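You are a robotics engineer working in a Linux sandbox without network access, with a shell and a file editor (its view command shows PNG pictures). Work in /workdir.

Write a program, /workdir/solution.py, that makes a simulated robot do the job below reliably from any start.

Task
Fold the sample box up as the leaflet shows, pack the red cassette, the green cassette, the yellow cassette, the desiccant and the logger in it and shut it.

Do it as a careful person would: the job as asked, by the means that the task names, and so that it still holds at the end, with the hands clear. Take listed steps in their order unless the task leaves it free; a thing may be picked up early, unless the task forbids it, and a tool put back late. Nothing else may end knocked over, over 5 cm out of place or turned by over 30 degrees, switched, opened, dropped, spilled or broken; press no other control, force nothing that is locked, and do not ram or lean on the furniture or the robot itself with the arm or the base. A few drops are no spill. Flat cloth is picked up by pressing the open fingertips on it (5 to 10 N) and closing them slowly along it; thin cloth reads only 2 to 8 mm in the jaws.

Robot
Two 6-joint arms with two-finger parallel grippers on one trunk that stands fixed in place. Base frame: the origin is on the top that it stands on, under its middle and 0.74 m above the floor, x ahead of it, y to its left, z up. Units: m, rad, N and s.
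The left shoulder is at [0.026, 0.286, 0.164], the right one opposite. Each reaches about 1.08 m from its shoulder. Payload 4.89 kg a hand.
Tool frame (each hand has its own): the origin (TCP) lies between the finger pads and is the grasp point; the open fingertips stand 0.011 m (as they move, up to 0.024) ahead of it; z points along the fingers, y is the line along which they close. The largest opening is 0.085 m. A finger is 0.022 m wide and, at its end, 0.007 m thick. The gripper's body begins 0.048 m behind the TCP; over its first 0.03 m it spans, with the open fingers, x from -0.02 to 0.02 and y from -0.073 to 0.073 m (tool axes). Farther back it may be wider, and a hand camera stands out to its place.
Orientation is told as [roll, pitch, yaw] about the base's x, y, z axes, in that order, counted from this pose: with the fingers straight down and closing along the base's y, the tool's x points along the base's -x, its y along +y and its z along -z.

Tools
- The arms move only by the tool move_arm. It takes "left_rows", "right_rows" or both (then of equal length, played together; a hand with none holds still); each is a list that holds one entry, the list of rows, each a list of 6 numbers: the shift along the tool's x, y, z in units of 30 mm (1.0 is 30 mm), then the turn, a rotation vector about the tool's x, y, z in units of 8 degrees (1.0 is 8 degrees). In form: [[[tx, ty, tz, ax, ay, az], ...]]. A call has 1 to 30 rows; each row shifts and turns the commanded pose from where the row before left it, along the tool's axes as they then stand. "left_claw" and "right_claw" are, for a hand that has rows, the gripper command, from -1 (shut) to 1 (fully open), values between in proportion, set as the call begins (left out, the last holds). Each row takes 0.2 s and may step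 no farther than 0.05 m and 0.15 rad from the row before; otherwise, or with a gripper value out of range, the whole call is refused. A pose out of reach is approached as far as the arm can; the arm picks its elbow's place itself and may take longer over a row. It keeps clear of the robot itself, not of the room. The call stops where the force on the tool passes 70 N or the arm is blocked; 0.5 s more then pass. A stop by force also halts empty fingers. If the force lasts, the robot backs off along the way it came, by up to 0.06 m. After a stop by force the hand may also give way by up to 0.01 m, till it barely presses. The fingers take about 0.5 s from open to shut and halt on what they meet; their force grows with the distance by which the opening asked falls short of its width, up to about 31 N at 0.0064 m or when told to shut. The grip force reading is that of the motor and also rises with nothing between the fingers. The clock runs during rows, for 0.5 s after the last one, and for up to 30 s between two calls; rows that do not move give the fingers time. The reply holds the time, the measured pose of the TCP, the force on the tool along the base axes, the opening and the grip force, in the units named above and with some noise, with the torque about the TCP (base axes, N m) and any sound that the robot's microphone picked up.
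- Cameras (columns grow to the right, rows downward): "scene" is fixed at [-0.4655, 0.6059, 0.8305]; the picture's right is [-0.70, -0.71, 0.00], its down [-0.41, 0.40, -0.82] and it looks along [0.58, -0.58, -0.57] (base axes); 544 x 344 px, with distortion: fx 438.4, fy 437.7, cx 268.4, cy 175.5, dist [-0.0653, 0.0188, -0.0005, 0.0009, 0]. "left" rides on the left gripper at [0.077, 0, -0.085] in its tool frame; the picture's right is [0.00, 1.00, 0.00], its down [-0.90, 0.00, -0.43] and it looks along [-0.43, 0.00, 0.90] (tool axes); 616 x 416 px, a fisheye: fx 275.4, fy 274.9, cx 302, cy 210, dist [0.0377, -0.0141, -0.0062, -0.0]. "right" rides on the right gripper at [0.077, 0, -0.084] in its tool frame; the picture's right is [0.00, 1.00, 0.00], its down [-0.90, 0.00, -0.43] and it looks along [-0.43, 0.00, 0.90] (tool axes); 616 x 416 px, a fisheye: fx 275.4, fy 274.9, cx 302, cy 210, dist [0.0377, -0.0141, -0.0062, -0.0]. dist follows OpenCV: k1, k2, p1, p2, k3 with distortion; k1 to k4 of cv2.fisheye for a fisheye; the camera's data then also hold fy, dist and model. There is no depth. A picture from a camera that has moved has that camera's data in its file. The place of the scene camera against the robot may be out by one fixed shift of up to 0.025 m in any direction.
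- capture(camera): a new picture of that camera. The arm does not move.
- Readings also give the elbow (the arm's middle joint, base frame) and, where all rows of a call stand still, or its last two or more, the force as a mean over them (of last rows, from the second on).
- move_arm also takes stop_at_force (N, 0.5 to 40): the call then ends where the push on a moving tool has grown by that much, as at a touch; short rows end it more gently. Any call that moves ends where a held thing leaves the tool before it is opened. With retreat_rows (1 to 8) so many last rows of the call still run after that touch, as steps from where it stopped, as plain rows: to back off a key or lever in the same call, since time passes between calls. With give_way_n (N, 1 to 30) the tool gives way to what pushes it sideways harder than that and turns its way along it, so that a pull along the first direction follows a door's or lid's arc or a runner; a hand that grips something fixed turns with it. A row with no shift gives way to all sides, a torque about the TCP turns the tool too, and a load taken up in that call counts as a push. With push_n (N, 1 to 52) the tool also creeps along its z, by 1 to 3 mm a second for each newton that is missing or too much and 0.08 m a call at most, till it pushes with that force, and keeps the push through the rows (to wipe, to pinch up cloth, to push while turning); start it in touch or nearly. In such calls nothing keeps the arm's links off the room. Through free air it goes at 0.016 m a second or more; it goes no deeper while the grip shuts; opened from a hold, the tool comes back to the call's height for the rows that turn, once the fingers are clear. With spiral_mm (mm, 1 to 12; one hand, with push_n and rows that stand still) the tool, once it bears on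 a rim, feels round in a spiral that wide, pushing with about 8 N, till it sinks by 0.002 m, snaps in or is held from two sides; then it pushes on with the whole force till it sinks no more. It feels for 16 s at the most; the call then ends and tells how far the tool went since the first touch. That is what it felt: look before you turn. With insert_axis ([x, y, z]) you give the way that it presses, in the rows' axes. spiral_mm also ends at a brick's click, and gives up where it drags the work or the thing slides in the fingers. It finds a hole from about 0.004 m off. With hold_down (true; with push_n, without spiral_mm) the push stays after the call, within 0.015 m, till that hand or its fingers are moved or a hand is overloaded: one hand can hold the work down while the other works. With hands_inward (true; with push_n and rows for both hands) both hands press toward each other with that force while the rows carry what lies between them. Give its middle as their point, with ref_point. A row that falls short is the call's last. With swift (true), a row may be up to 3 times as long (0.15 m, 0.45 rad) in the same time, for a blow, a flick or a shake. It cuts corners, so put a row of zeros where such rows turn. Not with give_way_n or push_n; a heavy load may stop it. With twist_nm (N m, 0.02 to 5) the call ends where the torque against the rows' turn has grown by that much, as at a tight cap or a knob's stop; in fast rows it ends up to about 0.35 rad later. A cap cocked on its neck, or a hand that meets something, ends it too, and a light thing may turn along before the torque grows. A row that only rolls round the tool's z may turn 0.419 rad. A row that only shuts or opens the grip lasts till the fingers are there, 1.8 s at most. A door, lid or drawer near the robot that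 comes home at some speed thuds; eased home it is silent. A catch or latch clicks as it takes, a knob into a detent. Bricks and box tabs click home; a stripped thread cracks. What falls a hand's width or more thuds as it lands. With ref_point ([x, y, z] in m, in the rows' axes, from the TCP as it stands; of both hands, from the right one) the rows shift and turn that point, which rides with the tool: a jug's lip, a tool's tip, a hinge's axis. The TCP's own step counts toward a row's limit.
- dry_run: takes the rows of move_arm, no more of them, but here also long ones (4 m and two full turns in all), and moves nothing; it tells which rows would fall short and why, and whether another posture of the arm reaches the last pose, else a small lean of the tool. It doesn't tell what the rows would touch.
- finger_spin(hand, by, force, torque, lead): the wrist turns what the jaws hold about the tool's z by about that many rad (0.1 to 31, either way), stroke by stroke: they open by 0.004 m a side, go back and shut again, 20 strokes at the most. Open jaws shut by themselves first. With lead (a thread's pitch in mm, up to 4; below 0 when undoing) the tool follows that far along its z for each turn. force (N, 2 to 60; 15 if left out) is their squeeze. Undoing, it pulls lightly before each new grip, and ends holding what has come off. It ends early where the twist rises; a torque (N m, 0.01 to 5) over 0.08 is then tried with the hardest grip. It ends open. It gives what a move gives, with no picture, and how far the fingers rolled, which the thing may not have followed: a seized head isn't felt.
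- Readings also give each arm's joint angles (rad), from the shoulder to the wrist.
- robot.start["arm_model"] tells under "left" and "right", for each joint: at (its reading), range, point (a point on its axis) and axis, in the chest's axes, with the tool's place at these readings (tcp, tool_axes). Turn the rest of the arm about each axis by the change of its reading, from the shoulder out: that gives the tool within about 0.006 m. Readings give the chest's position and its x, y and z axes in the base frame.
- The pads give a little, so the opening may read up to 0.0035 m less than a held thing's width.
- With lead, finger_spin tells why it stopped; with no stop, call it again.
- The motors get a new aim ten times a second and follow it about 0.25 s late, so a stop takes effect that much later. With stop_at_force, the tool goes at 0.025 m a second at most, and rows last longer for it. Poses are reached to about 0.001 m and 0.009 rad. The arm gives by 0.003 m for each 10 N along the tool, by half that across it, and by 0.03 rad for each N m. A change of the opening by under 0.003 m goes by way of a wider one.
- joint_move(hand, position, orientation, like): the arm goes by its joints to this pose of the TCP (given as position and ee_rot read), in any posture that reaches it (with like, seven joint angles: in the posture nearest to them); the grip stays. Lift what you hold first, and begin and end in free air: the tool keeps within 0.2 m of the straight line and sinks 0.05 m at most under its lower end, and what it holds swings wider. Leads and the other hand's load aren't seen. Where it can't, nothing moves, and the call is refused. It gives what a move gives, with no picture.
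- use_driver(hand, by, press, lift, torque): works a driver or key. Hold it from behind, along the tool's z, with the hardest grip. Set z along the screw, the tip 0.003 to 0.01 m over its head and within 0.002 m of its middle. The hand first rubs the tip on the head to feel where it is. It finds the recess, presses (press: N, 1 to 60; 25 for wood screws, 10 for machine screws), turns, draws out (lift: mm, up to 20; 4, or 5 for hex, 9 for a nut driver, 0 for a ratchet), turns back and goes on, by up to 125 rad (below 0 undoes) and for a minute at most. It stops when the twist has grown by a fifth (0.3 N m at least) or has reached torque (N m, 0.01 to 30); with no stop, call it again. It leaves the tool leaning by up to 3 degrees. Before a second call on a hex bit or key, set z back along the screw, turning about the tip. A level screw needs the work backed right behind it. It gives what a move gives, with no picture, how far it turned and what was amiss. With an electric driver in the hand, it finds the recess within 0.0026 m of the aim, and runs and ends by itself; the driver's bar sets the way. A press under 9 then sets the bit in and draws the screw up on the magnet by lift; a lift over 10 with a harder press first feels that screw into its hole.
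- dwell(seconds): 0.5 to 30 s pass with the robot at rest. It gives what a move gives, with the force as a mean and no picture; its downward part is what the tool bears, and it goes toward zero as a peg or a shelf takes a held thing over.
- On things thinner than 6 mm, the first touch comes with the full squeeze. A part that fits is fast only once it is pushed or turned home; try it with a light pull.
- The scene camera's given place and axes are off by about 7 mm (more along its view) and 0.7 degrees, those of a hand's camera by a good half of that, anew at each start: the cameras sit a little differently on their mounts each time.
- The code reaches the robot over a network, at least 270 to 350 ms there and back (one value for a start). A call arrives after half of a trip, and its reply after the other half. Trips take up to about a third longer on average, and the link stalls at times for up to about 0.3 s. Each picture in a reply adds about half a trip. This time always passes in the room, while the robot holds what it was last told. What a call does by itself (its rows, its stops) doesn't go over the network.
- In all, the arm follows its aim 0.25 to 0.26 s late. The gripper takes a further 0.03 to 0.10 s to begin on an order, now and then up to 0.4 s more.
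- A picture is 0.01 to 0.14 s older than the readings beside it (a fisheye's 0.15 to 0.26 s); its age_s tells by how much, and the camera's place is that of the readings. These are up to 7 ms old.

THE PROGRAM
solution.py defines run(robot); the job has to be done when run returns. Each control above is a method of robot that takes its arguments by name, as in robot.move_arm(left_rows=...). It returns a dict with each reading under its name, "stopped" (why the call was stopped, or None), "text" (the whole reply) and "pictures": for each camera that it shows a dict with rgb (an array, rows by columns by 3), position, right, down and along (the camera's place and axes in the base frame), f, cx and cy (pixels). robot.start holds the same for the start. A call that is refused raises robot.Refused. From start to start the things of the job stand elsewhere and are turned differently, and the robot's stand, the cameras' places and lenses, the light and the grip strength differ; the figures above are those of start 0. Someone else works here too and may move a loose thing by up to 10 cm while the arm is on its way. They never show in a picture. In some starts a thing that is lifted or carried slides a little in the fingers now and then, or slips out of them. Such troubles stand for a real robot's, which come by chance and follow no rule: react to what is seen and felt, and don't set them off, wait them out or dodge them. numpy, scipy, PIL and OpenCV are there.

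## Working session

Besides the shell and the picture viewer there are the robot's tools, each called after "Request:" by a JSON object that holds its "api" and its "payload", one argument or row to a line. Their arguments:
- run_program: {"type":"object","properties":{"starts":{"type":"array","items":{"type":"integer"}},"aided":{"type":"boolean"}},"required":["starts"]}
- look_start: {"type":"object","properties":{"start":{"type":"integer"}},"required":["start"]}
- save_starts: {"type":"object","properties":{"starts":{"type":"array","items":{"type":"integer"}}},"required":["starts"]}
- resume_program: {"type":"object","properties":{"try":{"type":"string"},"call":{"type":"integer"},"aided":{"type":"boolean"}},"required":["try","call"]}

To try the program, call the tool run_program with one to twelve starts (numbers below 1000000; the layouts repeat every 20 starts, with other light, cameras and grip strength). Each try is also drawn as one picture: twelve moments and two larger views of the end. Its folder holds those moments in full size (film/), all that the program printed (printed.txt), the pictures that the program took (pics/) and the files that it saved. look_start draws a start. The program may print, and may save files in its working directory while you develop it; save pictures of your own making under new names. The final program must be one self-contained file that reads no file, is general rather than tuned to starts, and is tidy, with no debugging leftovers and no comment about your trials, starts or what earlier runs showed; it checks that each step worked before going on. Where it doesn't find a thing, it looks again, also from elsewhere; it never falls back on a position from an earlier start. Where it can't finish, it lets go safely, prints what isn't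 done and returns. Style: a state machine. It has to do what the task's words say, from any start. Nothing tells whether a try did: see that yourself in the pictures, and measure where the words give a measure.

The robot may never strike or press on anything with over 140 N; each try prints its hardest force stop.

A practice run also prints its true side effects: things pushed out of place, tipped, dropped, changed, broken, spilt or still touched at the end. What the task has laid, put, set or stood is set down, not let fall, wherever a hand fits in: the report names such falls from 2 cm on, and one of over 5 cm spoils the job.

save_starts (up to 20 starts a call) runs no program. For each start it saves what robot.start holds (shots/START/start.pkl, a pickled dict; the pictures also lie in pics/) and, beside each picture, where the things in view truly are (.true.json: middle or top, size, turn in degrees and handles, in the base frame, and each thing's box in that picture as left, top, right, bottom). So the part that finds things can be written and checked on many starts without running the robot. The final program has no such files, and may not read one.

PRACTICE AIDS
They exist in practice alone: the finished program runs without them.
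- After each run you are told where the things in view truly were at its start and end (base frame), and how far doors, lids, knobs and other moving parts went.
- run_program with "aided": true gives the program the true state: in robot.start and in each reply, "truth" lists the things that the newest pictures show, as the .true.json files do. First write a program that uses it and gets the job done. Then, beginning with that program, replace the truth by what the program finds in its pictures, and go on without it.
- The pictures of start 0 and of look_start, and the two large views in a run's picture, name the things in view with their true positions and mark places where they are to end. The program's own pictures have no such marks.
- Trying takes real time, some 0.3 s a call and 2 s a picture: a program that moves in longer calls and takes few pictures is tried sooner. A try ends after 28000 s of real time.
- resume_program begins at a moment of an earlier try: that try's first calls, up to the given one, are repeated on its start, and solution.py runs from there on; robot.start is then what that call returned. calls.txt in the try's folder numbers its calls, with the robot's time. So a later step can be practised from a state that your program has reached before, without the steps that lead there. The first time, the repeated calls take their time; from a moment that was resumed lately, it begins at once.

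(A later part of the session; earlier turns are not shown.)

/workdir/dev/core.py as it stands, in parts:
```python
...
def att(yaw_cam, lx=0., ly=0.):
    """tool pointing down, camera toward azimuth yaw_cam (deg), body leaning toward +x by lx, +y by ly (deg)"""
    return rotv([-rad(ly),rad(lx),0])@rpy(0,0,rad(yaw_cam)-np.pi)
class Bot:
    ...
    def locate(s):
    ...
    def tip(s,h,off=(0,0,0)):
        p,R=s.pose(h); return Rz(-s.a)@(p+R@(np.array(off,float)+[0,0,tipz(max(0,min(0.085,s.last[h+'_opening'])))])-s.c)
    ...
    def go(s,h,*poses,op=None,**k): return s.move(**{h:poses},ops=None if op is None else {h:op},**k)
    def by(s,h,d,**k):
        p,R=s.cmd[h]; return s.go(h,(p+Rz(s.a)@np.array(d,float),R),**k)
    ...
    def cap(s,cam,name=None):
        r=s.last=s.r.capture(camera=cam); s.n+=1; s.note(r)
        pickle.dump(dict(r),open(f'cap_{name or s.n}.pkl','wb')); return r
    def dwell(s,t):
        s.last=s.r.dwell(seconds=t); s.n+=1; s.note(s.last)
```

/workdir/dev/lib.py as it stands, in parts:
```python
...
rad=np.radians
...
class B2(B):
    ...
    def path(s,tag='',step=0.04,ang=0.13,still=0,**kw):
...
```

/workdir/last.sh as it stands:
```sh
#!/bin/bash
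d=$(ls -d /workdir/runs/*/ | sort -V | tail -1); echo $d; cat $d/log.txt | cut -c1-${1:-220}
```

View /workdir/start0/pics/000_scene.png

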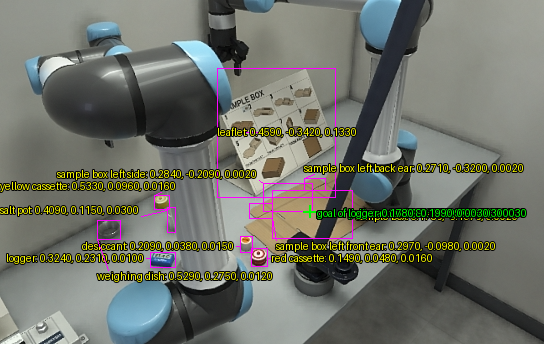

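```bash
cd /workdir; ls v | head -50; ls runs; ./last.sh 200; python3 -c "
import json
T=json.load(open('shots/0/pics/000_scene.true.json'))
T=T if isinstance(T,list) else T.get('things',T)
for t in T:
    print(json.dumps(t)[:420])
" | head -30
```

```text
a.png
all_scene_0.png
all_scene_1.png
b.png
o0.png
o1.png
o2.png
o3.png
s0.png
002_start0
003_start2
004_start11
005_start11
006_start11
007_start11
008_start11
009_start11
010_start11
011_start11
/workdir/runs/011_start11/
#7 press l -0.2 110.1 2.1 F -1.8 5.7 15.2 op85.9  | B(149,-245,17) 
#8 dragged l 0.0 109.6 1.7 F -1.8 -2.7 11.6 op86.3  | B(157,-178,3) WT=1
#14 press l -0.0 110.0 2.4 F -1.7 4.6 15.8 op85.5  | B(157,-177,3) WT=1
#15 dragged l 3.3 110.8 2.0 F 4.7 1.5 12.3 op86.2  | B(141,-179,2) WT=1
#20 hold l -35.6 55.1 4.7 F -4.7 6.8 29.2 op0.0  | B(140,-179,2) WT=1
#26 down r 132.3 48.9 -0.5 F -2.0 -1.2 7.3 op0.0  | B(141,-180,2) WT=1
#27 edge r 129.5 49.5 -0.5 F 12.4 -0.6 6.1 op0.0  | B(141,-180,2) WT=1
#28 arc r 118.5 49.1 29.1 F 13.4 -5.5 4.7 op0.0  | B(140,-180,2) LS=36 WT=1
#29 rel r 136.1 49.3 2.2 F -0.2 0.6 0.2 op0.0  | B(140,-180,2) LS=13 WT=1
#30 up r 81.6 49.6 38.1 F 3.7 -0.6 1.7 op0.0  | B(140,-180,2) LS=97 WT=1
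#31 over r 68.6 49.0 37.3 F 3.7 -1.1 -0.1 op0.0  | B(140,-180,2) LS=112 WT=1
#32 done r 95.7 50.2 90.0 F -1.0 -0.5 -0.2 op0.0  | B(140,-180,2) LS=58 WT=1
#33  r 102.4 50.3 90.0 F 0.8 0.5 -0.2 op0.0  | B(140,-180,2) LS=58 WT=1
{"name": "sample box", "centre": [0.178, -0.197, 0.002], "size": [0.163, 0.173, 0.003], "yaw": 173.0, "tilt": 0, "foot_top_z": [0.0, 0.003], "box": [272, 190, 352, 238]}
{"name": "red cassette", "centre": [0.149, 0.048, 0.016], "size": [0.041, 0.041, 0.032], "yaw": -90.0, "tilt": 0, "foot_top_z": [0.0, 0.032], "box": [251, 248, 267, 266]}
{"name": "sample box inside", "top": [0.178, -0.199, 0.003], "size": [0.136, 0.136], "yaw": 173.0}
{"name": "green cassette", "centre": [0.262, 0.117, 0.016], "size": [0.041, 0.041, 0.032], "yaw": -131.0, "tilt": 0, "foot_top_z": [0.0, 0.032]}
{"name": "yellow cassette", "centre": [0.533, 0.096, 0.016], "size": [0.041, 0.041, 0.032], "yaw": 31.0, "tilt": 0, "foot_top_z": [0.0, 0.032], "box": [154, 195, 169, 209]}
{"name": "desiccant", "centre": [0.209, 0.038, 0.015], "size": [0.03, 0.03, 0.03], "yaw": 30.0, "tilt": 0, "foot_top_z": [0.0, 0.03], "box": [240, 236, 252, 252]}
{"name": "logger", "centre": [0.324, 0.231, 0.01], "size": [0.056, 0.034, 0.02], "yaw": -144.0, "tilt": 0, "foot_top_z": [0.0, 0.02], "box": [150, 252, 175, 267]}
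{"name": "salt pot", "centre": [0.409, 0.115, 0.03], "size": [0.058, 0.057, 0.06], "yaw": -79.0, "tilt": 0, "foot_top_z": [0.0, 0.06], "box": [167, 207, 175, 232]}
{"name": "weighing dish", "centre": [0.529, 0.275, 0.012], "size": [0.062, 0.06, 0.023], "yaw": -95.0, "tilt": 0, "foot_top_z": [0.0, 0.023], "box": [97, 220, 120, 239]}
{"name": "spare beaker", "centre": [0.468, -0.005, 0.048], "size": [0.075, 0.071, 0.095], "yaw": -93.0, "tilt": 0, "foot_top_z": [0.0, 0.095]}
{"name": "leaflet", "centre": [0.459, -0.342, 0.133], "size": [0.42, 0.193, 0.265], "yaw": -88.0, "tilt": 0, "foot_top_z": [0.0, 0.265], "box": [217, 68, 335, 197]}
{"name": "sample box left side", "centre": [0.284, -0.209, 0.002], "moves": "turns", "axis": [-0.11, -0.99, 0.0], "pivot": [0.259, -0.207, 0.002], "now": 0.0, "shut_open": [90.0, 0.0], "box": [263, 183, 312, 211]}
{"name": "sample box left front ear", "centre": [0.297, -0.098, 0.002], "handles": [[0.29, -0.074, 0.002]], "moves": "turns", "axis": [0.99, -0.11, 0.0], "pivot": [0.294, -0.127, 0.002], "now": -0.0, "shut_open": [90.0, 0.0], "box": [249, 203, 272, 218]}
{"name": "sample box left back ear", "centre": [0.271, -0.32, 0.002], "handles": [[0.259, -0.34, 0.002]], "moves": "turns", "axis": [-0.99, 0.11, 0.0], "pivot": [0.275, -0.292, 0.002], "now": 0.0, "shut_open": [90.0, 0.0], "box": [304, 178, 325, 190]}
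```

```bash
cd /workdir; ls runs/003_start2 runs/003_start2/pics runs/011_start11 runs/011_start11/film; python3 - <<'E'
import sys,pickle; sys.path.insert(0,'dev')
from lib import *
r=pickle.load(open('runs/003_start2/cap_8.pkl','rb'))
for t in r['truth']:
    if 'box' in t['name']: print({k:v for k,v in t.items() if k!='box'})
ims=[]
for i in range(1,7):
    r=pickle.load(open(f'runs/003_start2/cap_{i}.pkl','rb'))
    ims.append(r['pictures']['right']['rgb'])
Image.fromarray(np.vstack([np.hstack(ims[:3]),np.hstack(ims[3:])])).save('v/a.png')
E
```

```text
runs/003_start2:
calls.txt
cap_1.pkl
cap_10.pkl
cap_11.pkl
cap_2.pkl
cap_3.pkl
cap_4.pkl
cap_5.pkl
cap_6.pkl
cap_7.pkl
cap_8.pkl
cap_9.pkl
film
film.png
pics
printed.txt
solution.py

runs/003_start2/pics:
000_left.json
000_left.png
000_right.json
000_right.png
000_scene.json
000_scene.png
004_right.json
004_right.png
007_right.json
007_right.png
009_right.json
009_right.png
011_right.json
011_right.png
014_right.json
014_right.png
016_right.json
016_right.png
022_left.json
022_left.png
025_left.json
025_left.png
027_left.json
027_left.png
030_left.json
030_left.png
031_scene.json
031_scene.png

runs/011_start11:
calls.txt
cap_23.pkl
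cap_34.pkl
cap_4.pkl
film
film.png
log.txt
pics
printed.txt
solution.py

runs/011_start11/film:
00_0s.png
01_5s.png
02_12s.png
03_18s.png
04_23s.png
05_28s.png
06_41s.png
07_48s.png
08_54s.png
09_65s.png
10_65s.png
11_66s.png
{'name': 'sample box', 'centre': [0.162, -0.084, 0.002], 'size': [0.163, 0.173, 0.003], 'yaw': -180.0, 'tilt': 0, 'foot_top_z': [0.0, 0.003]}
{'name': 'sample box inside', 'top': [0.162, -0.086, 0.003], 'size': [0.136, 0.136], 'yaw': -180.0}
{'name': 'sample box front wall', 'centre': [0.162, 0.028, 0.002], 'moves': 'turns', 'axis': [1.0, 0.01, 0.0], 'pivot': [0.162, 0.003, 0.002], 'now': -0.0, 'shut_open': [90.0, 0.0]}
{'name': 'sample box wall top', 'centre': [0.161, 0.056, 0.002], 'moves': 'turns', 'axis': [1.0, 0.01, 0.0], 'pivot': [0.161, 0.053, 0.002], 'now': -0.0, 'shut_open': [90.0, 0.0]}
{'name': 'sample box left front ear', 'centre': [0.268, 0.029, 0.002], 'handles': [[0.258, 0.052, 0.002]], 'moves': 'turns', 'axis': [1.0, 0.01, 0.0], 'pivot': [0.269, 0.0, 0.002], 'now': -0.0, 'shut_open': [90.0, 0.0]}
{'name': 'sample box inner wall', 'centre': [0.161, 0.084, 0.002], 'handles': [[0.161, 0.101, 0.002]], 'moves': 'turns', 'axis': [1.0, 0.01, 0.0], 'pivot': [0.161, 0.059, 0.002], 'now': 0.0, 'shut_open': [90.0, 0.0]}
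{'name': 'sample box left side', 'centre': [0.269, -0.083, 0.002], 'moves': 'turns', 'axis': [0.01, -1.0, 0.0], 'pivot': [0.244, -0.083, 0.002], 'now': 0.0, 'shut_open': [90.0, 0.0]}
{'name': 'sample box right front ear', 'centre': [0.055, 0.028, 0.002], 'handles': [[0.059, 0.051, 0.002]], 'moves': 'turns', 'axis': [1.0, 0.01, 0.0], 'pivot': [0.055, -0.001, 0.002], 'now': -0.0, 'shut_open': [90.0, 0.0]}
{'name': 'sample box right side', 'centre': [0.056, -0.085, 0.002], 'moves': 'turns', 'axis': [-0.01, 1.0, 0.0], 'pivot': [0.081, -0.085, 0.002], 'now': 0.0, 'shut_open': [90.0, 0.0]}
{'name': 'sample box back wall', 'centre': [0.163, -0.196, 0.002], 'moves': 'turns', 'axis': [-1.0, -0.01, 0.0], 'pivot': [0.163, -0.171, 0.002], 'now': -0.0, 'shut_open': [90.0, 0.0]}
{'name': 'sample box left back ear', 'centre': [0.27, -0.195, 0.002], 'handles': [[0.26, -0.216, 0.002]], 'moves': 'turns', 'axis': [-1.0, -0.01, 0.0], 'pivot': [0.27, -0.166, 0.002], 'now': 0.0, 'shut_open': [90.0, 0.0]}
```

View /workdir/v/a.png

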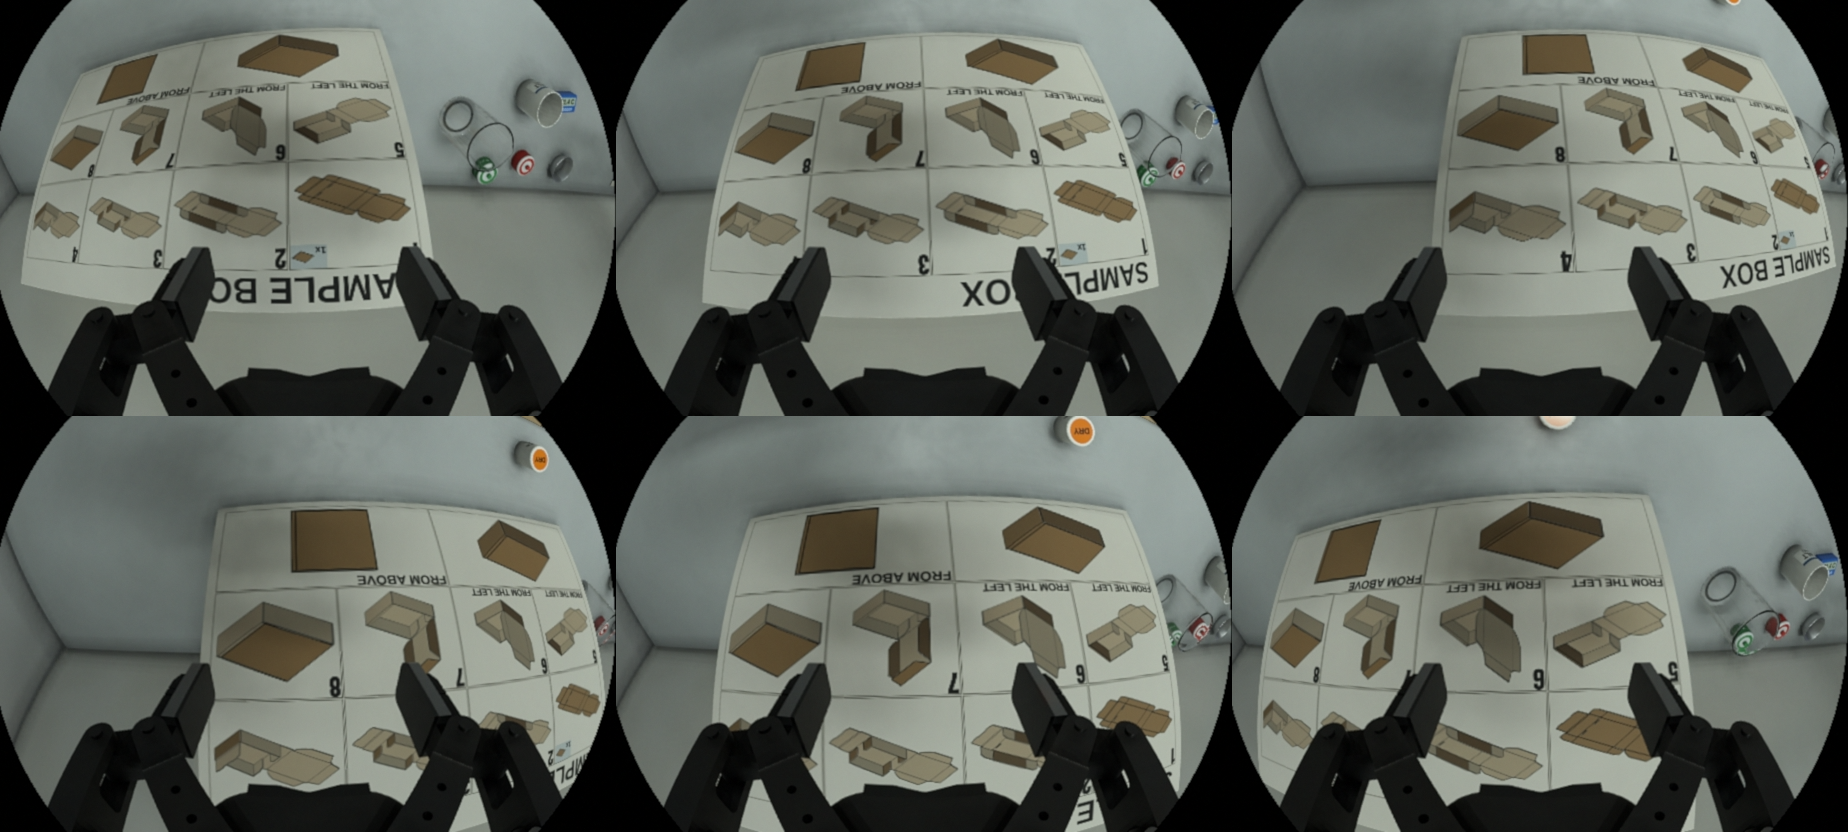

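```bash
cd /workdir; cat > solution.py <<'E'
import sys; sys.path.insert(0,'/workdir/dev')
from steps import *
def run(robot):
    b=Bot(robot); b.op={'left':0,'right':0}; b.c=np.array([0.140,-0.180,0]); b.a=rad(2)
    h='right'; R=att(-90,8,-8); off=R.T@[-0.007,0,0]; X0=0.0815; Y=0.0; r=0.042
    b.cap('right')
    at=lambda X,Z:b.at(h,[X,Y,Z],R,off)
    arc=lambda t:at(X0+r*np.cos(rad(t))+0.0015*np.sin(rad(t)),0.0015+r*np.sin(rad(t))-0.0015*np.cos(rad(t)))
    rep=lambda t:b.rep(h,t,off)
    for over,hold_ in ((112,0),(112,20),(130,0),(145,0),(160,0),(175,0)):
        b.go(h,at(X0+0.04,0.09),at(X0+0.04,0.035))
        b.go(h,*[arc(t) for t in np.linspace(80,over,10)],step=0.01,still=2); rep(f'over{over}')
        if hold_: b.dwell(hold_); rep('held')
        b.go(h,*[arc(t) for t in np.linspace(over,100,4)],at(X0+0.04,0.04),at(X0+0.04,0.07),step=0.015,still=1); rep('rest')
    b.dwell(20); rep('later')
E
```

```text
(no output)
```

Request:
{"api": "resume_program", "payload": {
  "try": "011_start11",
  "call": 33,
  "aided": true
}}

```text
start 11: the program ran to its end; ended at 157 s after 21 calls; force stops 0; side effects: sample box is still touched; picture: runs/012_start11/film.png
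truly, at the start (base frame, m): sample box middle [0.149, -0.244, 0.002], turned -163.0 degrees; red cassette middle [0.44, 0.359, 0.016], turned -123.0 degrees; sample box inside top [0.149, -0.246, 0.003], turned -163.0 degrees; green cassette middle [0.416, 0.028, 0.016], turned -44.0 degrees; yellow cassette middle [0.335, 0.054, 0.016], turned -41.0 degrees; desiccant middle [0.335, 0.224, 0.015], turned 68.0 degrees; logger middle [0.575, 0.084, 0.01], turned 126.0 degrees; leaflet middle [0.48, -0.339, 0.133], turned -89.0 degrees; salt pot middle [0.459, 0.115, 0.03], turned -79.0 degrees; weighing dish middle [0.579, 0.275, 0.012], turned -95.0 degrees; spare beaker middle [0.518, -0.005, 0.048], turned -93.0 degrees; sample box left back ear middle [0.283, -0.32, 0.002], turned to 0.0 degrees (shut 90.0, open 0.0); sample box left side middle [0.251, -0.213, 0.002], turned to 0.0 degrees (shut 90.0, open 0.0); sample box left lid wing middle [0.306, -0.428, 0.002], turned to 0.0 degrees (shut 90.0, open 0.0); sample box left front ear middle [0.218, -0.106, 0.002], turned to -0.0 degrees (shut 90.0, open 0.0); sample box back wall middle [0.182, -0.351, 0.002], turned to -0.0 degrees (shut 90.0, open 0.0)
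truly, at the end (base frame, m): sample box middle [0.141, -0.181, 0.002], turned -178.0 degrees; red cassette middle [0.44, 0.359, 0.016], turned -123.0 degrees; sample box inside top [0.141, -0.183, 0.003], turned -178.0 degrees; green cassette middle [0.416, 0.028, 0.016], turned -44.0 degrees; yellow cassette middle [0.335, 0.054, 0.016], turned -41.0 degrees; desiccant middle [0.335, 0.224, 0.015], turned 68.0 degrees; logger middle [0.575, 0.084, 0.01], turned 126.0 degrees; sample box front wall middle [0.137, -0.069, 0.002], turned to 0.1 degrees (shut 90.0, open 0.0); sample box left side middle [0.223, -0.178, 0.027], turned to 88.6 degrees (shut 90.0, open 0.0); sample box right front ear middle [0.03, -0.073, 0.002], turned to 0.1 degrees (shut 90.0, open 0.0); sample box wall top middle [0.136, -0.041, 0.002], turned to 1.1 degrees (shut 90.0, open 0.0); sample box right side middle [0.034, -0.185, 0.002], turned to 0.1 degrees (shut 90.0, open 0.0); sample box inner wall middle [0.135, -0.013, 0.002], turned to -0.0 degrees (shut 90.0, open 0.0); sample box left back ear middle [0.244, -0.283, 0.026], turned to -38.4 degrees (shut 90.0, open 0.0); sample box left front ear middle [0.237, -0.071, 0.026], turned to -38.4 degrees (shut 90.0, open 0.0); sample box back wall middle [0.145, -0.293, 0.002], turned to 0.1 degrees (shut 90.0, open 0.0)
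truly, parts that move: sample box left back ear turns from 90 (shut) to 0 (open) degrees: 0 at the start, -78.8 to 0.1 on the way, -38.4 at the end; sample box left side turns from 90 (shut) to 0 (open) degrees: 0 at the start, 0 to 161.4 on the way, 88.6 at the end; sample box left lid wing turns from 90 (shut) to 0 (open) degrees: 0 at the start, 0 to 0 on the way, 0 at the end; sample box left front ear turns from 90 (shut) to 0 (open) degrees: -0 at the start, -78.9 to 0.1 on the way, -38.4 at the end; sample box back wall turns from 90 (shut) to 0 (open) degrees: -0 at the start, -0 to 0.1 on the way, 0.1 at the end; sample box lid turns from 90 (shut) to 0 (open) degrees: 0 at the start, 0 to 0 on the way, 0 at the end; sample box inner wall turns from 90 (shut) to 0 (open) degrees: 0 at the start, 0 to 0 on the way, -0 at the end; sample box wall top turns from 90 (shut) to 0 (open) degrees: -0 at the start, -0 to 1.3 on the way, 1.1 at the end
```

```bash
cd /workdir; ./last.sh
```

```text
/workdir/runs/012_start11/
#3 over112 r 67.1 -1.0 40.6 F 2.3 -2.0 0.6 op0.1  | B(140,-180,2) LS=112 WT=1
#4 rest r 122.3 -1.0 69.5 F 0.6 -0.6 -0.3 op0.1  | B(140,-181,2) LS=61 WT=1
#6 over112 r 67.5 -0.7 41.0 F 2.1 -0.7 1.8 op0.1  | B(140,-181,2) LS=112 WT=1
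#7 held r 67.6 -0.8 40.8 F 2.3 -0.9 1.2 op0.1  | B(140,-181,2) LS=112 WT=1
#8 rest r 121.4 -0.4 69.7 F -0.2 -0.6 0.4 op0.1  | B(140,-181,2) LS=66 WT=1
#10 over130 r 55.9 -0.2 34.5 F 2.5 1.1 1.8 op0.1  | B(141,-181,2) LS=127 WT=1
#11 rest r 122.1 0.0 69.2 F -0.1 -0.3 0.7 op0.1  | B(141,-181,2) LS=71 WT=1
#13 over145 r 50.4 -0.3 28.4 F 3.6 -2.0 6.3 op0.1  | B(141,-181,2) LBE=-6 LFE=-6 LS=138 WT=1
#14 rest r 122.5 0.4 68.7 F 0.4 -0.8 -0.2 op0.1  | B(141,-181,2) LS=76 WT=1
#16 over160 r 45.3 0.4 23.3 F 3.7 -0.5 19.7 op0.1  | B(141,-181,2) LBE=-28 LFE=-28 LS=148 WT=1
#17 rest r 121.5 1.0 68.8 F -0.6 0.1 -0.2 op0.1  | B(141,-181,2) LBE=-15 LFE=-15 LS=82 WT=1
#19 over175 r 41.4 0.8 14.9 F 2.2 -1.9 28.4 op0.1  | B(141,-181,2) LBE=-79 LFE=-79 LS=161 WT=1
#20 rest r 121.6 0.8 68.6 F -0.3 0.3 -0.5 op0.1  | B(141,-181,2) LBE=-38 LFE=-38 LS=89 WT=1
#21 later r 121.6 0.8 68.5 F 0.7 0.1 0.1 op0.1  | B(141,-181,2) LBE=-38 LFE=-38 LS=89 WT=1
```

```bash
cd /workdir; cat > dev/steps.py <<'E'
from core import *
CAM={'left':90,'right':-90}; SG={'left':1,'right':-1}
OTHER={'left':'right','right':'left'}
def hold(b,h,X,Y,lx=0,ly=None,depth=0.012,z0=0.09):
    R=att(CAM[h],lx,SG[h]*14 if ly is None else ly)
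    b.go(h,b.at(h,[X,Y,z0],R,op=0),op=0)
    b.go(h,b.at(h,[X,Y,0.012],R))
    b.go(h,b.at(h,[X,Y,0.005-depth],R),step=0.005,still=2); b.rep(h,'hold')
def unhold(b,h,z=0.09):
    b.by(h,[0,0,0.02],step=0.01); b.by(h,[0,0,z-b.tip(h)[2]])
def drag(b,h,P,R,*goals,op=0.085,depth=0.006):
    b.go(h,b.at(h,[*P,0.09],R,op=op),op=op)
    b.go(h,b.at(h,[*P,0.012],R))
    z=0.003-depth
    b.go(h,b.at(h,[*P,z],R),step=0.005,still=2); b.rep(h,'press')
    poses=[]
    for x,y,a1 in goals:
        c0,a0=b.c.copy(),b.a
        for t in np.linspace(0,1,5)[1:]:
            b.c=c0+(np.array([x,y,0])-c0)*t; b.a=a0+(a1-a0)*t; poses.append(b.at(h,[*P,z],R))
    b.go(h,*poses,step=0.012,still=2); b.rep(h,'dragged')
    b.go(h,b.at(h,[*P,0.012],R),step=0.01); b.go(h,b.at(h,[*P,0.09],R)); b.locate()
def panel(b,h,H,d,L,over,R,half=0.007,pen=0.006,wait=0,r=None):
    """H hinge point (X,Y), d outward direction"""
    H=np.array([*H,0.]); d=np.array([*d,0.]); off=R.T@(-d*half)
    at=lambda u,Z:b.at(h,H+d*u+[0,0,Z],R,off)
    rep=lambda t:b.rep(h,t,off)
    b.go(h,at(L+0.004,0.09),op=0); b.go(h,at(L+0.004,0.006))
    b.go(h,at(L+0.003,-0.002),step=0.004,still=2); rep('down')
    q=L-pen
    b.go(h,at(q,-0.002),step=0.003,still=3); rep('edge')
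    b.go(h,*[at(q*np.cos(rad(t)),q*np.sin(rad(t))) for t in range(0,41,5)],step=0.01,still=0); rep('arc')
    b.go(h,at(L+0.006,0.028),at(L+0.006,0.002),step=0.015,still=1); rep('rel')
    r=r or L-0.011
    pts=[(L-0.004,0.002)]+[((L-0.003)*np.cos(rad(t)),min(r,0.002+L*(np.sin(rad(t))-np.sin(rad(13))))) for t in range(20,91,10)]
    arc=lambda t:(r*np.cos(rad(t))+0.0015*np.sin(rad(t)),0.0015+r*np.sin(rad(t))-0.0015*np.cos(rad(t)))
    pts+=[arc(t) for t in np.linspace(90,over,int((over-90)/10)+2)]
    b.go(h,*[at(*p) for p in pts],step=0.01,still=2); rep('over')
    if wait: b.dwell(wait)
    b.go(h,*[at(*arc(t)) for t in np.linspace(over,100,4)],at(0.015,r+0.005),at(0.02,0.09),step=0.015); rep('done')
def ear(b,h,sx,sy,over=160,z=0.018,r=0.042,R=None):
    R=att(CAM[h]) if R is None else R
    def at(t,n=0.011,Z=z):
        e=np.array([-sx*np.sin(rad(t)),sy*np.cos(rad(t)),0]); m=np.array([sx*np.cos(rad(t)),sy*np.sin(rad(t)),0])
        return b.at(h,np.array([sx*0.0815,sy*0.0835,Z])+r*e+n*m,R)
    b.go(h,at(0,0.035,0.09),op=0); b.go(h,at(0,0.035)); 
    for t0,t1 in ((0,45),(45,90),(90,135),(135,over)):
        b.go(h,*[at(t) for t in np.linspace(t0,t1,5)],step=0.012,still=1); b.rep(h,f'ear{t1}')
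    b.go(h,*[at(t) for t in np.linspace(over,80,5)],at(80,0.015,0.09),step=0.02); b.rep(h,'eardone')
E
cat > solution.py <<'E'
import sys; sys.path.insert(0,'/workdir/dev')
from steps import *
def run(robot):
    b=Bot(robot); b.locate()
    b.go('right',(np.array([0.36,-0.35,0.38]),att(-120)))
    b.go('left',(np.array([0.3,0.0,0.25]),att(110)))
    b.go('left',(np.array([0.17,-0.1,0.2]),att(90))); b.cap('left'); b.locate()
    drag(b,'left',(0,0.111),att(90),(0.16,-0.17,0))
    drag(b,'left',(0,0.111),att(90),(0.12,-0.18,0))
    hold(b,'left',-0.035,0.055,lx=-8)
    b.locate()
    b.go('right',(np.array([0.3,-0.2,0.33]),att(-90)),op=0)
    b.go('right',(np.array([0.27,-0.15,0.15]),att(-90))); b.cap('right')
    panel(b,'right',(0.0815,0.04),(1,0),0.05,134,att(-90),wait=5)
    b.go('right',(np.array([0.24,-0.22,0.2]),att(-90)))
    unhold(b,'left'); hold(b,'left',0.03,0.055,lx=8); b.locate()
    b.go('right',b.at('right',[0,0,0.2],att(-90)),b.at('right',[-0.13,0.04,0.15],att(-90)))
    panel(b,'right',(-0.0815,0.04),(-1,0),0.05,134,att(-90),wait=5)
    b.go('right',b.at('right',[-0.06,0.02,0.2],att(-90)),(np.array([0.24,-0.25,0.25]),att(-90)))
    unhold(b,'left')
    drag(b,'left',(0,0.04),att(90),(0.165,-0.17,0),(0.165,-0.02,0))
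    b.cap('left'); b.locate()
    hold(b,'left',0,0.04); b.locate()
    b.go('right',(np.array([0.2,-0.18,0.2]),att(-90))); b.cap('right')
    ear(b,'right',1,-1); ear(b,'right',-1,-1); b.cap('scene')
E
```

```text
(no output)
```

Request:
{"api": "run_program", "payload": {
  "starts": [11],
  "aided": true
}}

```text
start 11: the program ran to its end; ended at 134 s after 79 calls; force stops 1, the hardest at 70 N; side effects: sample box is still touched; picture: runs/013_start11/film.png
truly, at the start (base frame, m): sample box middle [0.149, -0.244, 0.002], turned -163.0 degrees; red cassette middle [0.44, 0.359, 0.016], turned -123.0 degrees; sample box inside top [0.149, -0.246, 0.003], turned -163.0 degrees; green cassette middle [0.416, 0.028, 0.016], turned -44.0 degrees; yellow cassette middle [0.335, 0.054, 0.016], turned -41.0 degrees; desiccant middle [0.335, 0.224, 0.015], turned 68.0 degrees; logger middle [0.575, 0.084, 0.01], turned 126.0 degrees; leaflet middle [0.48, -0.339, 0.133], turned -89.0 degrees; salt pot middle [0.459, 0.115, 0.03], turned -79.0 degrees; weighing dish middle [0.579, 0.275, 0.012], turned -95.0 degrees; spare beaker middle [0.518, -0.005, 0.048], turned -93.0 degrees; sample box left back ear middle [0.283, -0.32, 0.002], turned to 0.0 degrees (shut 90.0, open 0.0); sample box left side middle [0.251, -0.213, 0.002], turned to 0.0 degrees (shut 90.0, open 0.0); sample box left lid wing middle [0.306, -0.428, 0.002], turned to 0.0 degrees (shut 90.0, open 0.0); sample box left front ear middle [0.218, -0.106, 0.002], turned to -0.0 degrees (shut 90.0, open 0.0); sample box back wall middle [0.182, -0.351, 0.002], turned to -0.0 degrees (shut 90.0, open 0.0)
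truly, at the end (base frame, m): sample box middle [0.133, -0.182, 0.002], turned -177.0 degrees; sample box inside top [0.133, -0.183, 0.003], turned -177.0 degrees; green cassette middle [0.416, 0.028, 0.016], turned -44.0 degrees; yellow cassette middle [0.335, 0.054, 0.016], turned -41.0 degrees; desiccant middle [0.335, 0.224, 0.015], turned 68.0 degrees; logger middle [0.575, 0.084, 0.01], turned 126.0 degrees; sample box left back ear middle [0.246, -0.286, 0.002], turned to 0.0 degrees (shut 90.0, open 0.0); sample box front wall middle [0.127, -0.07, 0.002], turned to 0.0 degrees (shut 90.0, open 0.0); sample box wall top middle [0.125, -0.042, 0.002], turned to 1.1 degrees (shut 90.0, open 0.0); sample box left lid wing middle [0.242, -0.397, 0.002], turned to 0.0 degrees (shut 90.0, open 0.0); sample box right side middle [0.027, -0.188, 0.002], turned to 0.0 degrees (shut 90.0, open 0.0); sample box left side middle [0.24, -0.175, 0.002], turned to 1.0 degrees (shut 90.0, open 0.0); sample box back wall middle [0.14, -0.293, 0.002], turned to 0.0 degrees (shut 90.0, open 0.0); sample box inner wall middle [0.123, -0.014, 0.002], turned to -0.0 degrees (shut 90.0, open 0.0); sample box right front ear middle [0.02, -0.076, 0.002], turned to 0.1 degrees (shut 90.0, open 0.0); sample box left front ear middle [0.233, -0.063, 0.002], turned to 0.1 degrees (shut 90.0, open 0.0)
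truly, parts that move: sample box left back ear turns from 90 (shut) to 0 (open) degrees: 0 at the start, 0 to 0 on the way, 0 at the end; sample box left side turns from 90 (shut) to 0 (open) degrees: 0 at the start, 0 to 1.1 on the way, 1 at the end; sample box left lid wing turns from 90 (shut) to 0 (open) degrees: 0 at the start, 0 to 0 on the way, 0 at the end; sample box left front ear turns from 90 (shut) to 0 (open) degrees: -0 at the start, -0 to 0.1 on the way, 0.1 at the end; sample box back wall turns from 90 (shut) to 0 (open) degrees: -0 at the start, -0 to -0 on the way, 0 at the end; sample box lid turns from 90 (shut) to 0 (open) degrees: 0 at the start, 0 to 0 on the way, 0 at the end; sample box inner wall turns from 90 (shut) to 0 (open) degrees: 0 at the start, 0 to 0 on the way, -0 at the end; sample box wall top turns from 90 (shut) to 0 (open) degrees: -0 at the start, -0 to 1.3 on the way, 1.1 at the end
```

```bash
cd /workdir; ./last.sh
```

```text
/workdir/runs/013_start11/
#7 press l -0.2 110.1 2.1 F -1.8 5.7 15.2 op85.9  | B(149,-245,17) 
#8 dragged l 0.4 108.4 1.6 F -1.8 -3.1 11.7 op86.3  | B(157,-179,3) WT=1
#14 press l -0.1 109.4 2.6 F -1.9 2.9 13.7 op85.6  | B(157,-178,3) WT=1
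#15 dragged l 1.9 110.2 1.8 F 3.2 1.6 10.5 op86.5  | B(134,-180,3) WT=1
#21 hold l -34.8 54.7 4.9 F 2.3 6.3 26.8 op0.0  | B(133,-180,3) WT=1
#27 !! r 140.4 39.9 0.0 F -0.1 0.6 0.6 op0.3 stops so far: 1, the hardest at 70 N stop 5 (right): the force on the tool passed its limit at 70 N (the readings are from after the stop) | B(129,-181,4) WT=1
#27 down r 133.4 39.9 0.1 F -0.1 0.6 0.6 op0.3 stops so far: 1, the hardest at 70 N stop 5 (right): the force on the tool passed its limit at 70 N (the readings are from after the stop) | B(129,-181,4) WT=1
#28 edge r 126.9 40.1 -0.4 F 3.7 -0.8 5.2 op0.3 stops so far: 1, the hardest at 70 N | B(129,-181,4) WT=1
#29 arc r 115.0 39.9 27.5 F -0.4 0.4 0.0 op0.3 stops so far: 1, the hardest at 70 N | B(128,-181,4) LS=1 WT=1
#30 rel r 137.3 40.1 2.0 F 0.1 0.8 0.8 op0.3 stops so far: 1, the hardest at 70 N | B(128,-181,4) LS=1 WT=1
#31 over r 55.4 39.2 30.1 F -0.3 0.4 0.6 op0.3 stops so far: 1, the hardest at 70 N | B(128,-181,4) LS=1 WT=1
#33 done r 101.0 39.4 89.0 F 0.3 0.1 0.4 op0.3 stops so far: 1, the hardest at 70 N | B(128,-181,4) LS=1 WT=1
#39 hold l 31.1 54.5 5.7 F -0.1 0.1 0.4 op0.0 stops so far: 1, the hardest at 70 N | B(128,-181,4) LS=1 WT=1
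#43 down r -134.2 40.4 -0.4 F 0.4 -1.8 4.8 op0.3 stops so far: 1, the hardest at 70 N | B(128,-181,3) LS=1 WT=1
#44 edge r -126.1 40.7 -0.4 F -2.3 -2.9 8.7 op0.3 stops so far: 1, the hardest at 70 N | B(133,-182,3) LS=1 WT=1
#45 arc r -114.5 40.7 26.7 F 0.1 -0.5 0.2 op0.3 stops so far: 1, the hardest at 70 N | B(133,-182,3) LS=1 WT=1
#46 rel r -137.5 40.9 1.8 F 0.3 0.6 -0.3 op0.3 stops so far: 1, the hardest at 70 N | B(133,-182,3) LS=1 WT=1
#47 over r -54.9 39.5 30.2 F 0.4 -0.8 0.1 op0.3 stops so far: 1, the hardest at 70 N | B(133,-182,3) LS=1 WT=1
#49 done r -101.7 40.6 88.6 F -1.0 0.5 -0.5 op0.3 stops so far: 1, the hardest at 70 N | B(133,-182,3) LS=1 WT=1
#55 press l 0.3 38.6 9.0 F -0.3 0.2 0.7 op85.0 stops so far: 1, the hardest at 70 N | B(133,-182,3) LS=1 WT=1
#56 dragged l 0.2 40.5 9.1 F -0.3 -0.4 -0.2 op85.0 stops so far: 1, the hardest at 70 N | B(133,-182,3) LS=1 WT=1
#62 hold l -0.3 38.7 5.4 F -0.0 -0.3 2.0 op0.0 stops so far: 1, the hardest at 70 N | B(133,-182,3) LS=1 WT=1
#66 !! r 115.1 -126.3 26.8 F -0.8 0.7 -0.4 op0.3 right hand REACH: row 2 (row 2: the arm would meet the robot's body; short by 0.007 m and 0.0 rad) stops so far: 1, the hardest at 70 N | B(133,-182,3) LS=1 WT=1
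#67 !! r 114.9 -126.3 26.6 F -1.2 -1.1 0.4 op0.3 right hand REACH: row 1 (row 1: the arm would meet the robot's body; short by 0.008 m and 0.0 rad) stops so far: 1, the hardest at 70 N | B(133,-182,3) LS=1 WT=1
#67 ear45 r 114.9 -126.3 26.6 F -1.2 -1.1 0.4 op0.3 right hand REACH: row 1 (row 1: the arm would meet the robot's body; short by 0.008 m and 0.0 rad) stops so far: 1, the hardest at 70 N | B(133,-182,3) LS=1 WT=1
#68 !! r 114.9 -126.3 26.6 F -0.1 0.5 0.5 op0.3 right hand REACH: row 1 (row 1: the arm would meet the robot's body; short by 0.011 m and 0.0 rad) stops so far: 1, the hardest at 70 N | B(133,-182,3) LS=1 WT=1
#68 ear90 r 114.9 -126.3 26.6 F -0.1 0.5 0.5 op0.3 right hand REACH: row 1 (row 1: the arm would meet the robot's body; short by 0.011 m and 0.0 rad) stops so far: 1, the hardest at 70 N | B(133,-182,3) LS=1 WT=1
#69 !! r 114.9 -126.3 26.6 F -0.7 -0.6 0.0 op0.3 right hand REACH: row 1 (row 1: the arm would meet the robot's body; short by 0.012 m and 0.0 rad) stops so far: 1, the hardest at 70 N | B(133,-182,3) LS=1 WT=1
#69 ear135 r 114.9 -126.3 26.6 F -0.7 -0.6 0.0 op0.3 right hand REACH: row 1 (row 1: the arm would meet the robot's body; short by 0.012 m and 0.0 rad) stops so far: 1, the hardest at 70 N | B(133,-182,3) LS=1 WT=1
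#70 !! r 113.0 -124.2 26.5 F -0.4 -0.3 0.7 op0.3 right hand REACH: row 1 (row 1: the arm would meet the robot's body; short by 0.008 m and 0.0 rad) stops so far: 1, the hardest at 70 N | B(133,-182,3) LS=1 WT=1
#70 ear160 r 113.0 -124.2 26.5 F -0.4 -0.3 0.7 op0.3 right hand REACH: row 1 (row 1: the arm would meet the robot's body; short by 0.008 m and 0.0 rad) stops so far: 1, the hardest at 70 N | B(133,-182,3) LS=1 WT=1
#71 !! r 113.1 -124.3 26.6 F 0.0 0.1 -0.6 op0.3 right hand REACH: row 1 (row 1: the arm would meet the robot's body; short by 0.019 m and 0.0 rad) stops so far: 1, the hardest at 70 N | B(133,-182,3) LS=1 WT=1
#71 eardone r 113.1 -124.3 26.6 F 0.0 0.1 -0.6 op0.3 right hand REACH: row 1 (row 1: the arm would meet the robot's body; short by 0.019 m and 0.0 rad) stops so far: 1, the hardest at 70 N | B(133,-182,3) LS=1 WT=1
#72 !! r 113.1 -124.3 26.6 F -0.1 -0.7 0.6 op0.3 right hand REACH: row 1 (row 1: the arm would meet the robot's body; short by 0.04 m and 0.0 rad) stops so far: 1, the hardest at 70 N | B(133,-182,3) LS=1 WT=1
#73 !! r 113.1 -124.3 26.6 F 0.5 0.3 0.5 op0.3 right hand REACH: row 1 (row 1: the arm would meet the robot's body; short by 0.037 m and 0.0 rad) stops so far: 1, the hardest at 70 N | B(133,-182,3) LS=1 WT=1
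#74 !! r 113.1 -124.3 26.6 F -0.3 -0.1 0.8 op0.3 right hand REACH: row 1 (row 1: the arm would meet the robot's body; short by 0.012 m and 0.0 rad) stops so far: 1, the hardest at 70 N | B(133,-182,3) LS=1 WT=1
#74 ear45 r 113.1 -124.3 26.6 F -0.3 -0.1 0.8 op0.3 right hand REACH: row 1 (row 1: the arm would meet the robot's body; short by 0.012 m and 0.0 rad) stops so far: 1, the hardest at 70 N | B(133,-182,3) LS=1 WT=1
#75 !! r 113.1 -124.3 26.6 F 0.1 -0.9 0.0 op0.3 right hand REACH: row 1 (row 1: the arm would meet the robot's body; short by 0.012 m and 0.0 rad) stops so far: 1, the hardest at 70 N | B(133,-182,3) LS=1 WT=1
#75 ear90 r 113.1 -124.3 26.6 F 0.1 -0.9 0.0 op0.3 right hand REACH: row 1 (row 1: the arm would meet the robot's body; short by 0.012 m and 0.0 rad) stops so far: 1, the hardest at 70 N | B(133,-182,3) LS=1 WT=1
#76 !! r 113.1 -124.3 26.6 F 0.0 0.4 0.5 op0.3 right hand REACH: row 1 (row 1: the arm would meet the robot's body; short by 0.012 m and 0.0 rad) stops so far: 1, the hardest at 70 N | B(133,-182,3) LS=1 WT=1
#76 ear135 r 113.1 -124.3 26.6 F 0.0 0.4 0.5 op0.3 right hand REACH: row 1 (row 1: the arm would meet the robot's body; short by 0.012 m and 0.0 rad) stops so far: 1, the hardest at 70 N | B(133,-182,3) LS=1 WT=1
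#77 !! r 113.1 -124.3 26.6 F 0.5 -0.4 -0.3 op0.3 right hand REACH: row 1 (row 1: the arm would meet the robot's body; short by 0.01 m and 0.0 rad) stops so far: 1, the hardest at 70 N | B(133,-182,3) LS=1 WT=1
#77 ear160 r 113.1 -124.3 26.6 F 0.5 -0.4 -0.3 op0.3 right hand REACH: row 1 (row 1: the arm would meet the robot's body; short by 0.01 m and 0.0 rad) stops so far: 1, the hardest at 70 N | B(133,-182,3) LS=1 WT=1
#78 !! r 113.1 -124.3 26.6 F 0.7 -0.1 0.7 op0.3 right hand REACH: row 1 (row 1: the arm would meet the robot's body; short by 0.019 m and 0.0 rad) stops so far: 1, the hardest at 70 N | B(133,-182,3) LS=1 WT=1
#78 eardone r 113.1 -124.3 26.6 F 0.7 -0.1 0.7 op0.3 right hand REACH: row 1 (row 1: the arm would meet the robot's body; short by 0.019 m and 0.0 rad) stops so far: 1, the hardest at 70 N | B(133,-182,3) LS=1 WT=1
```

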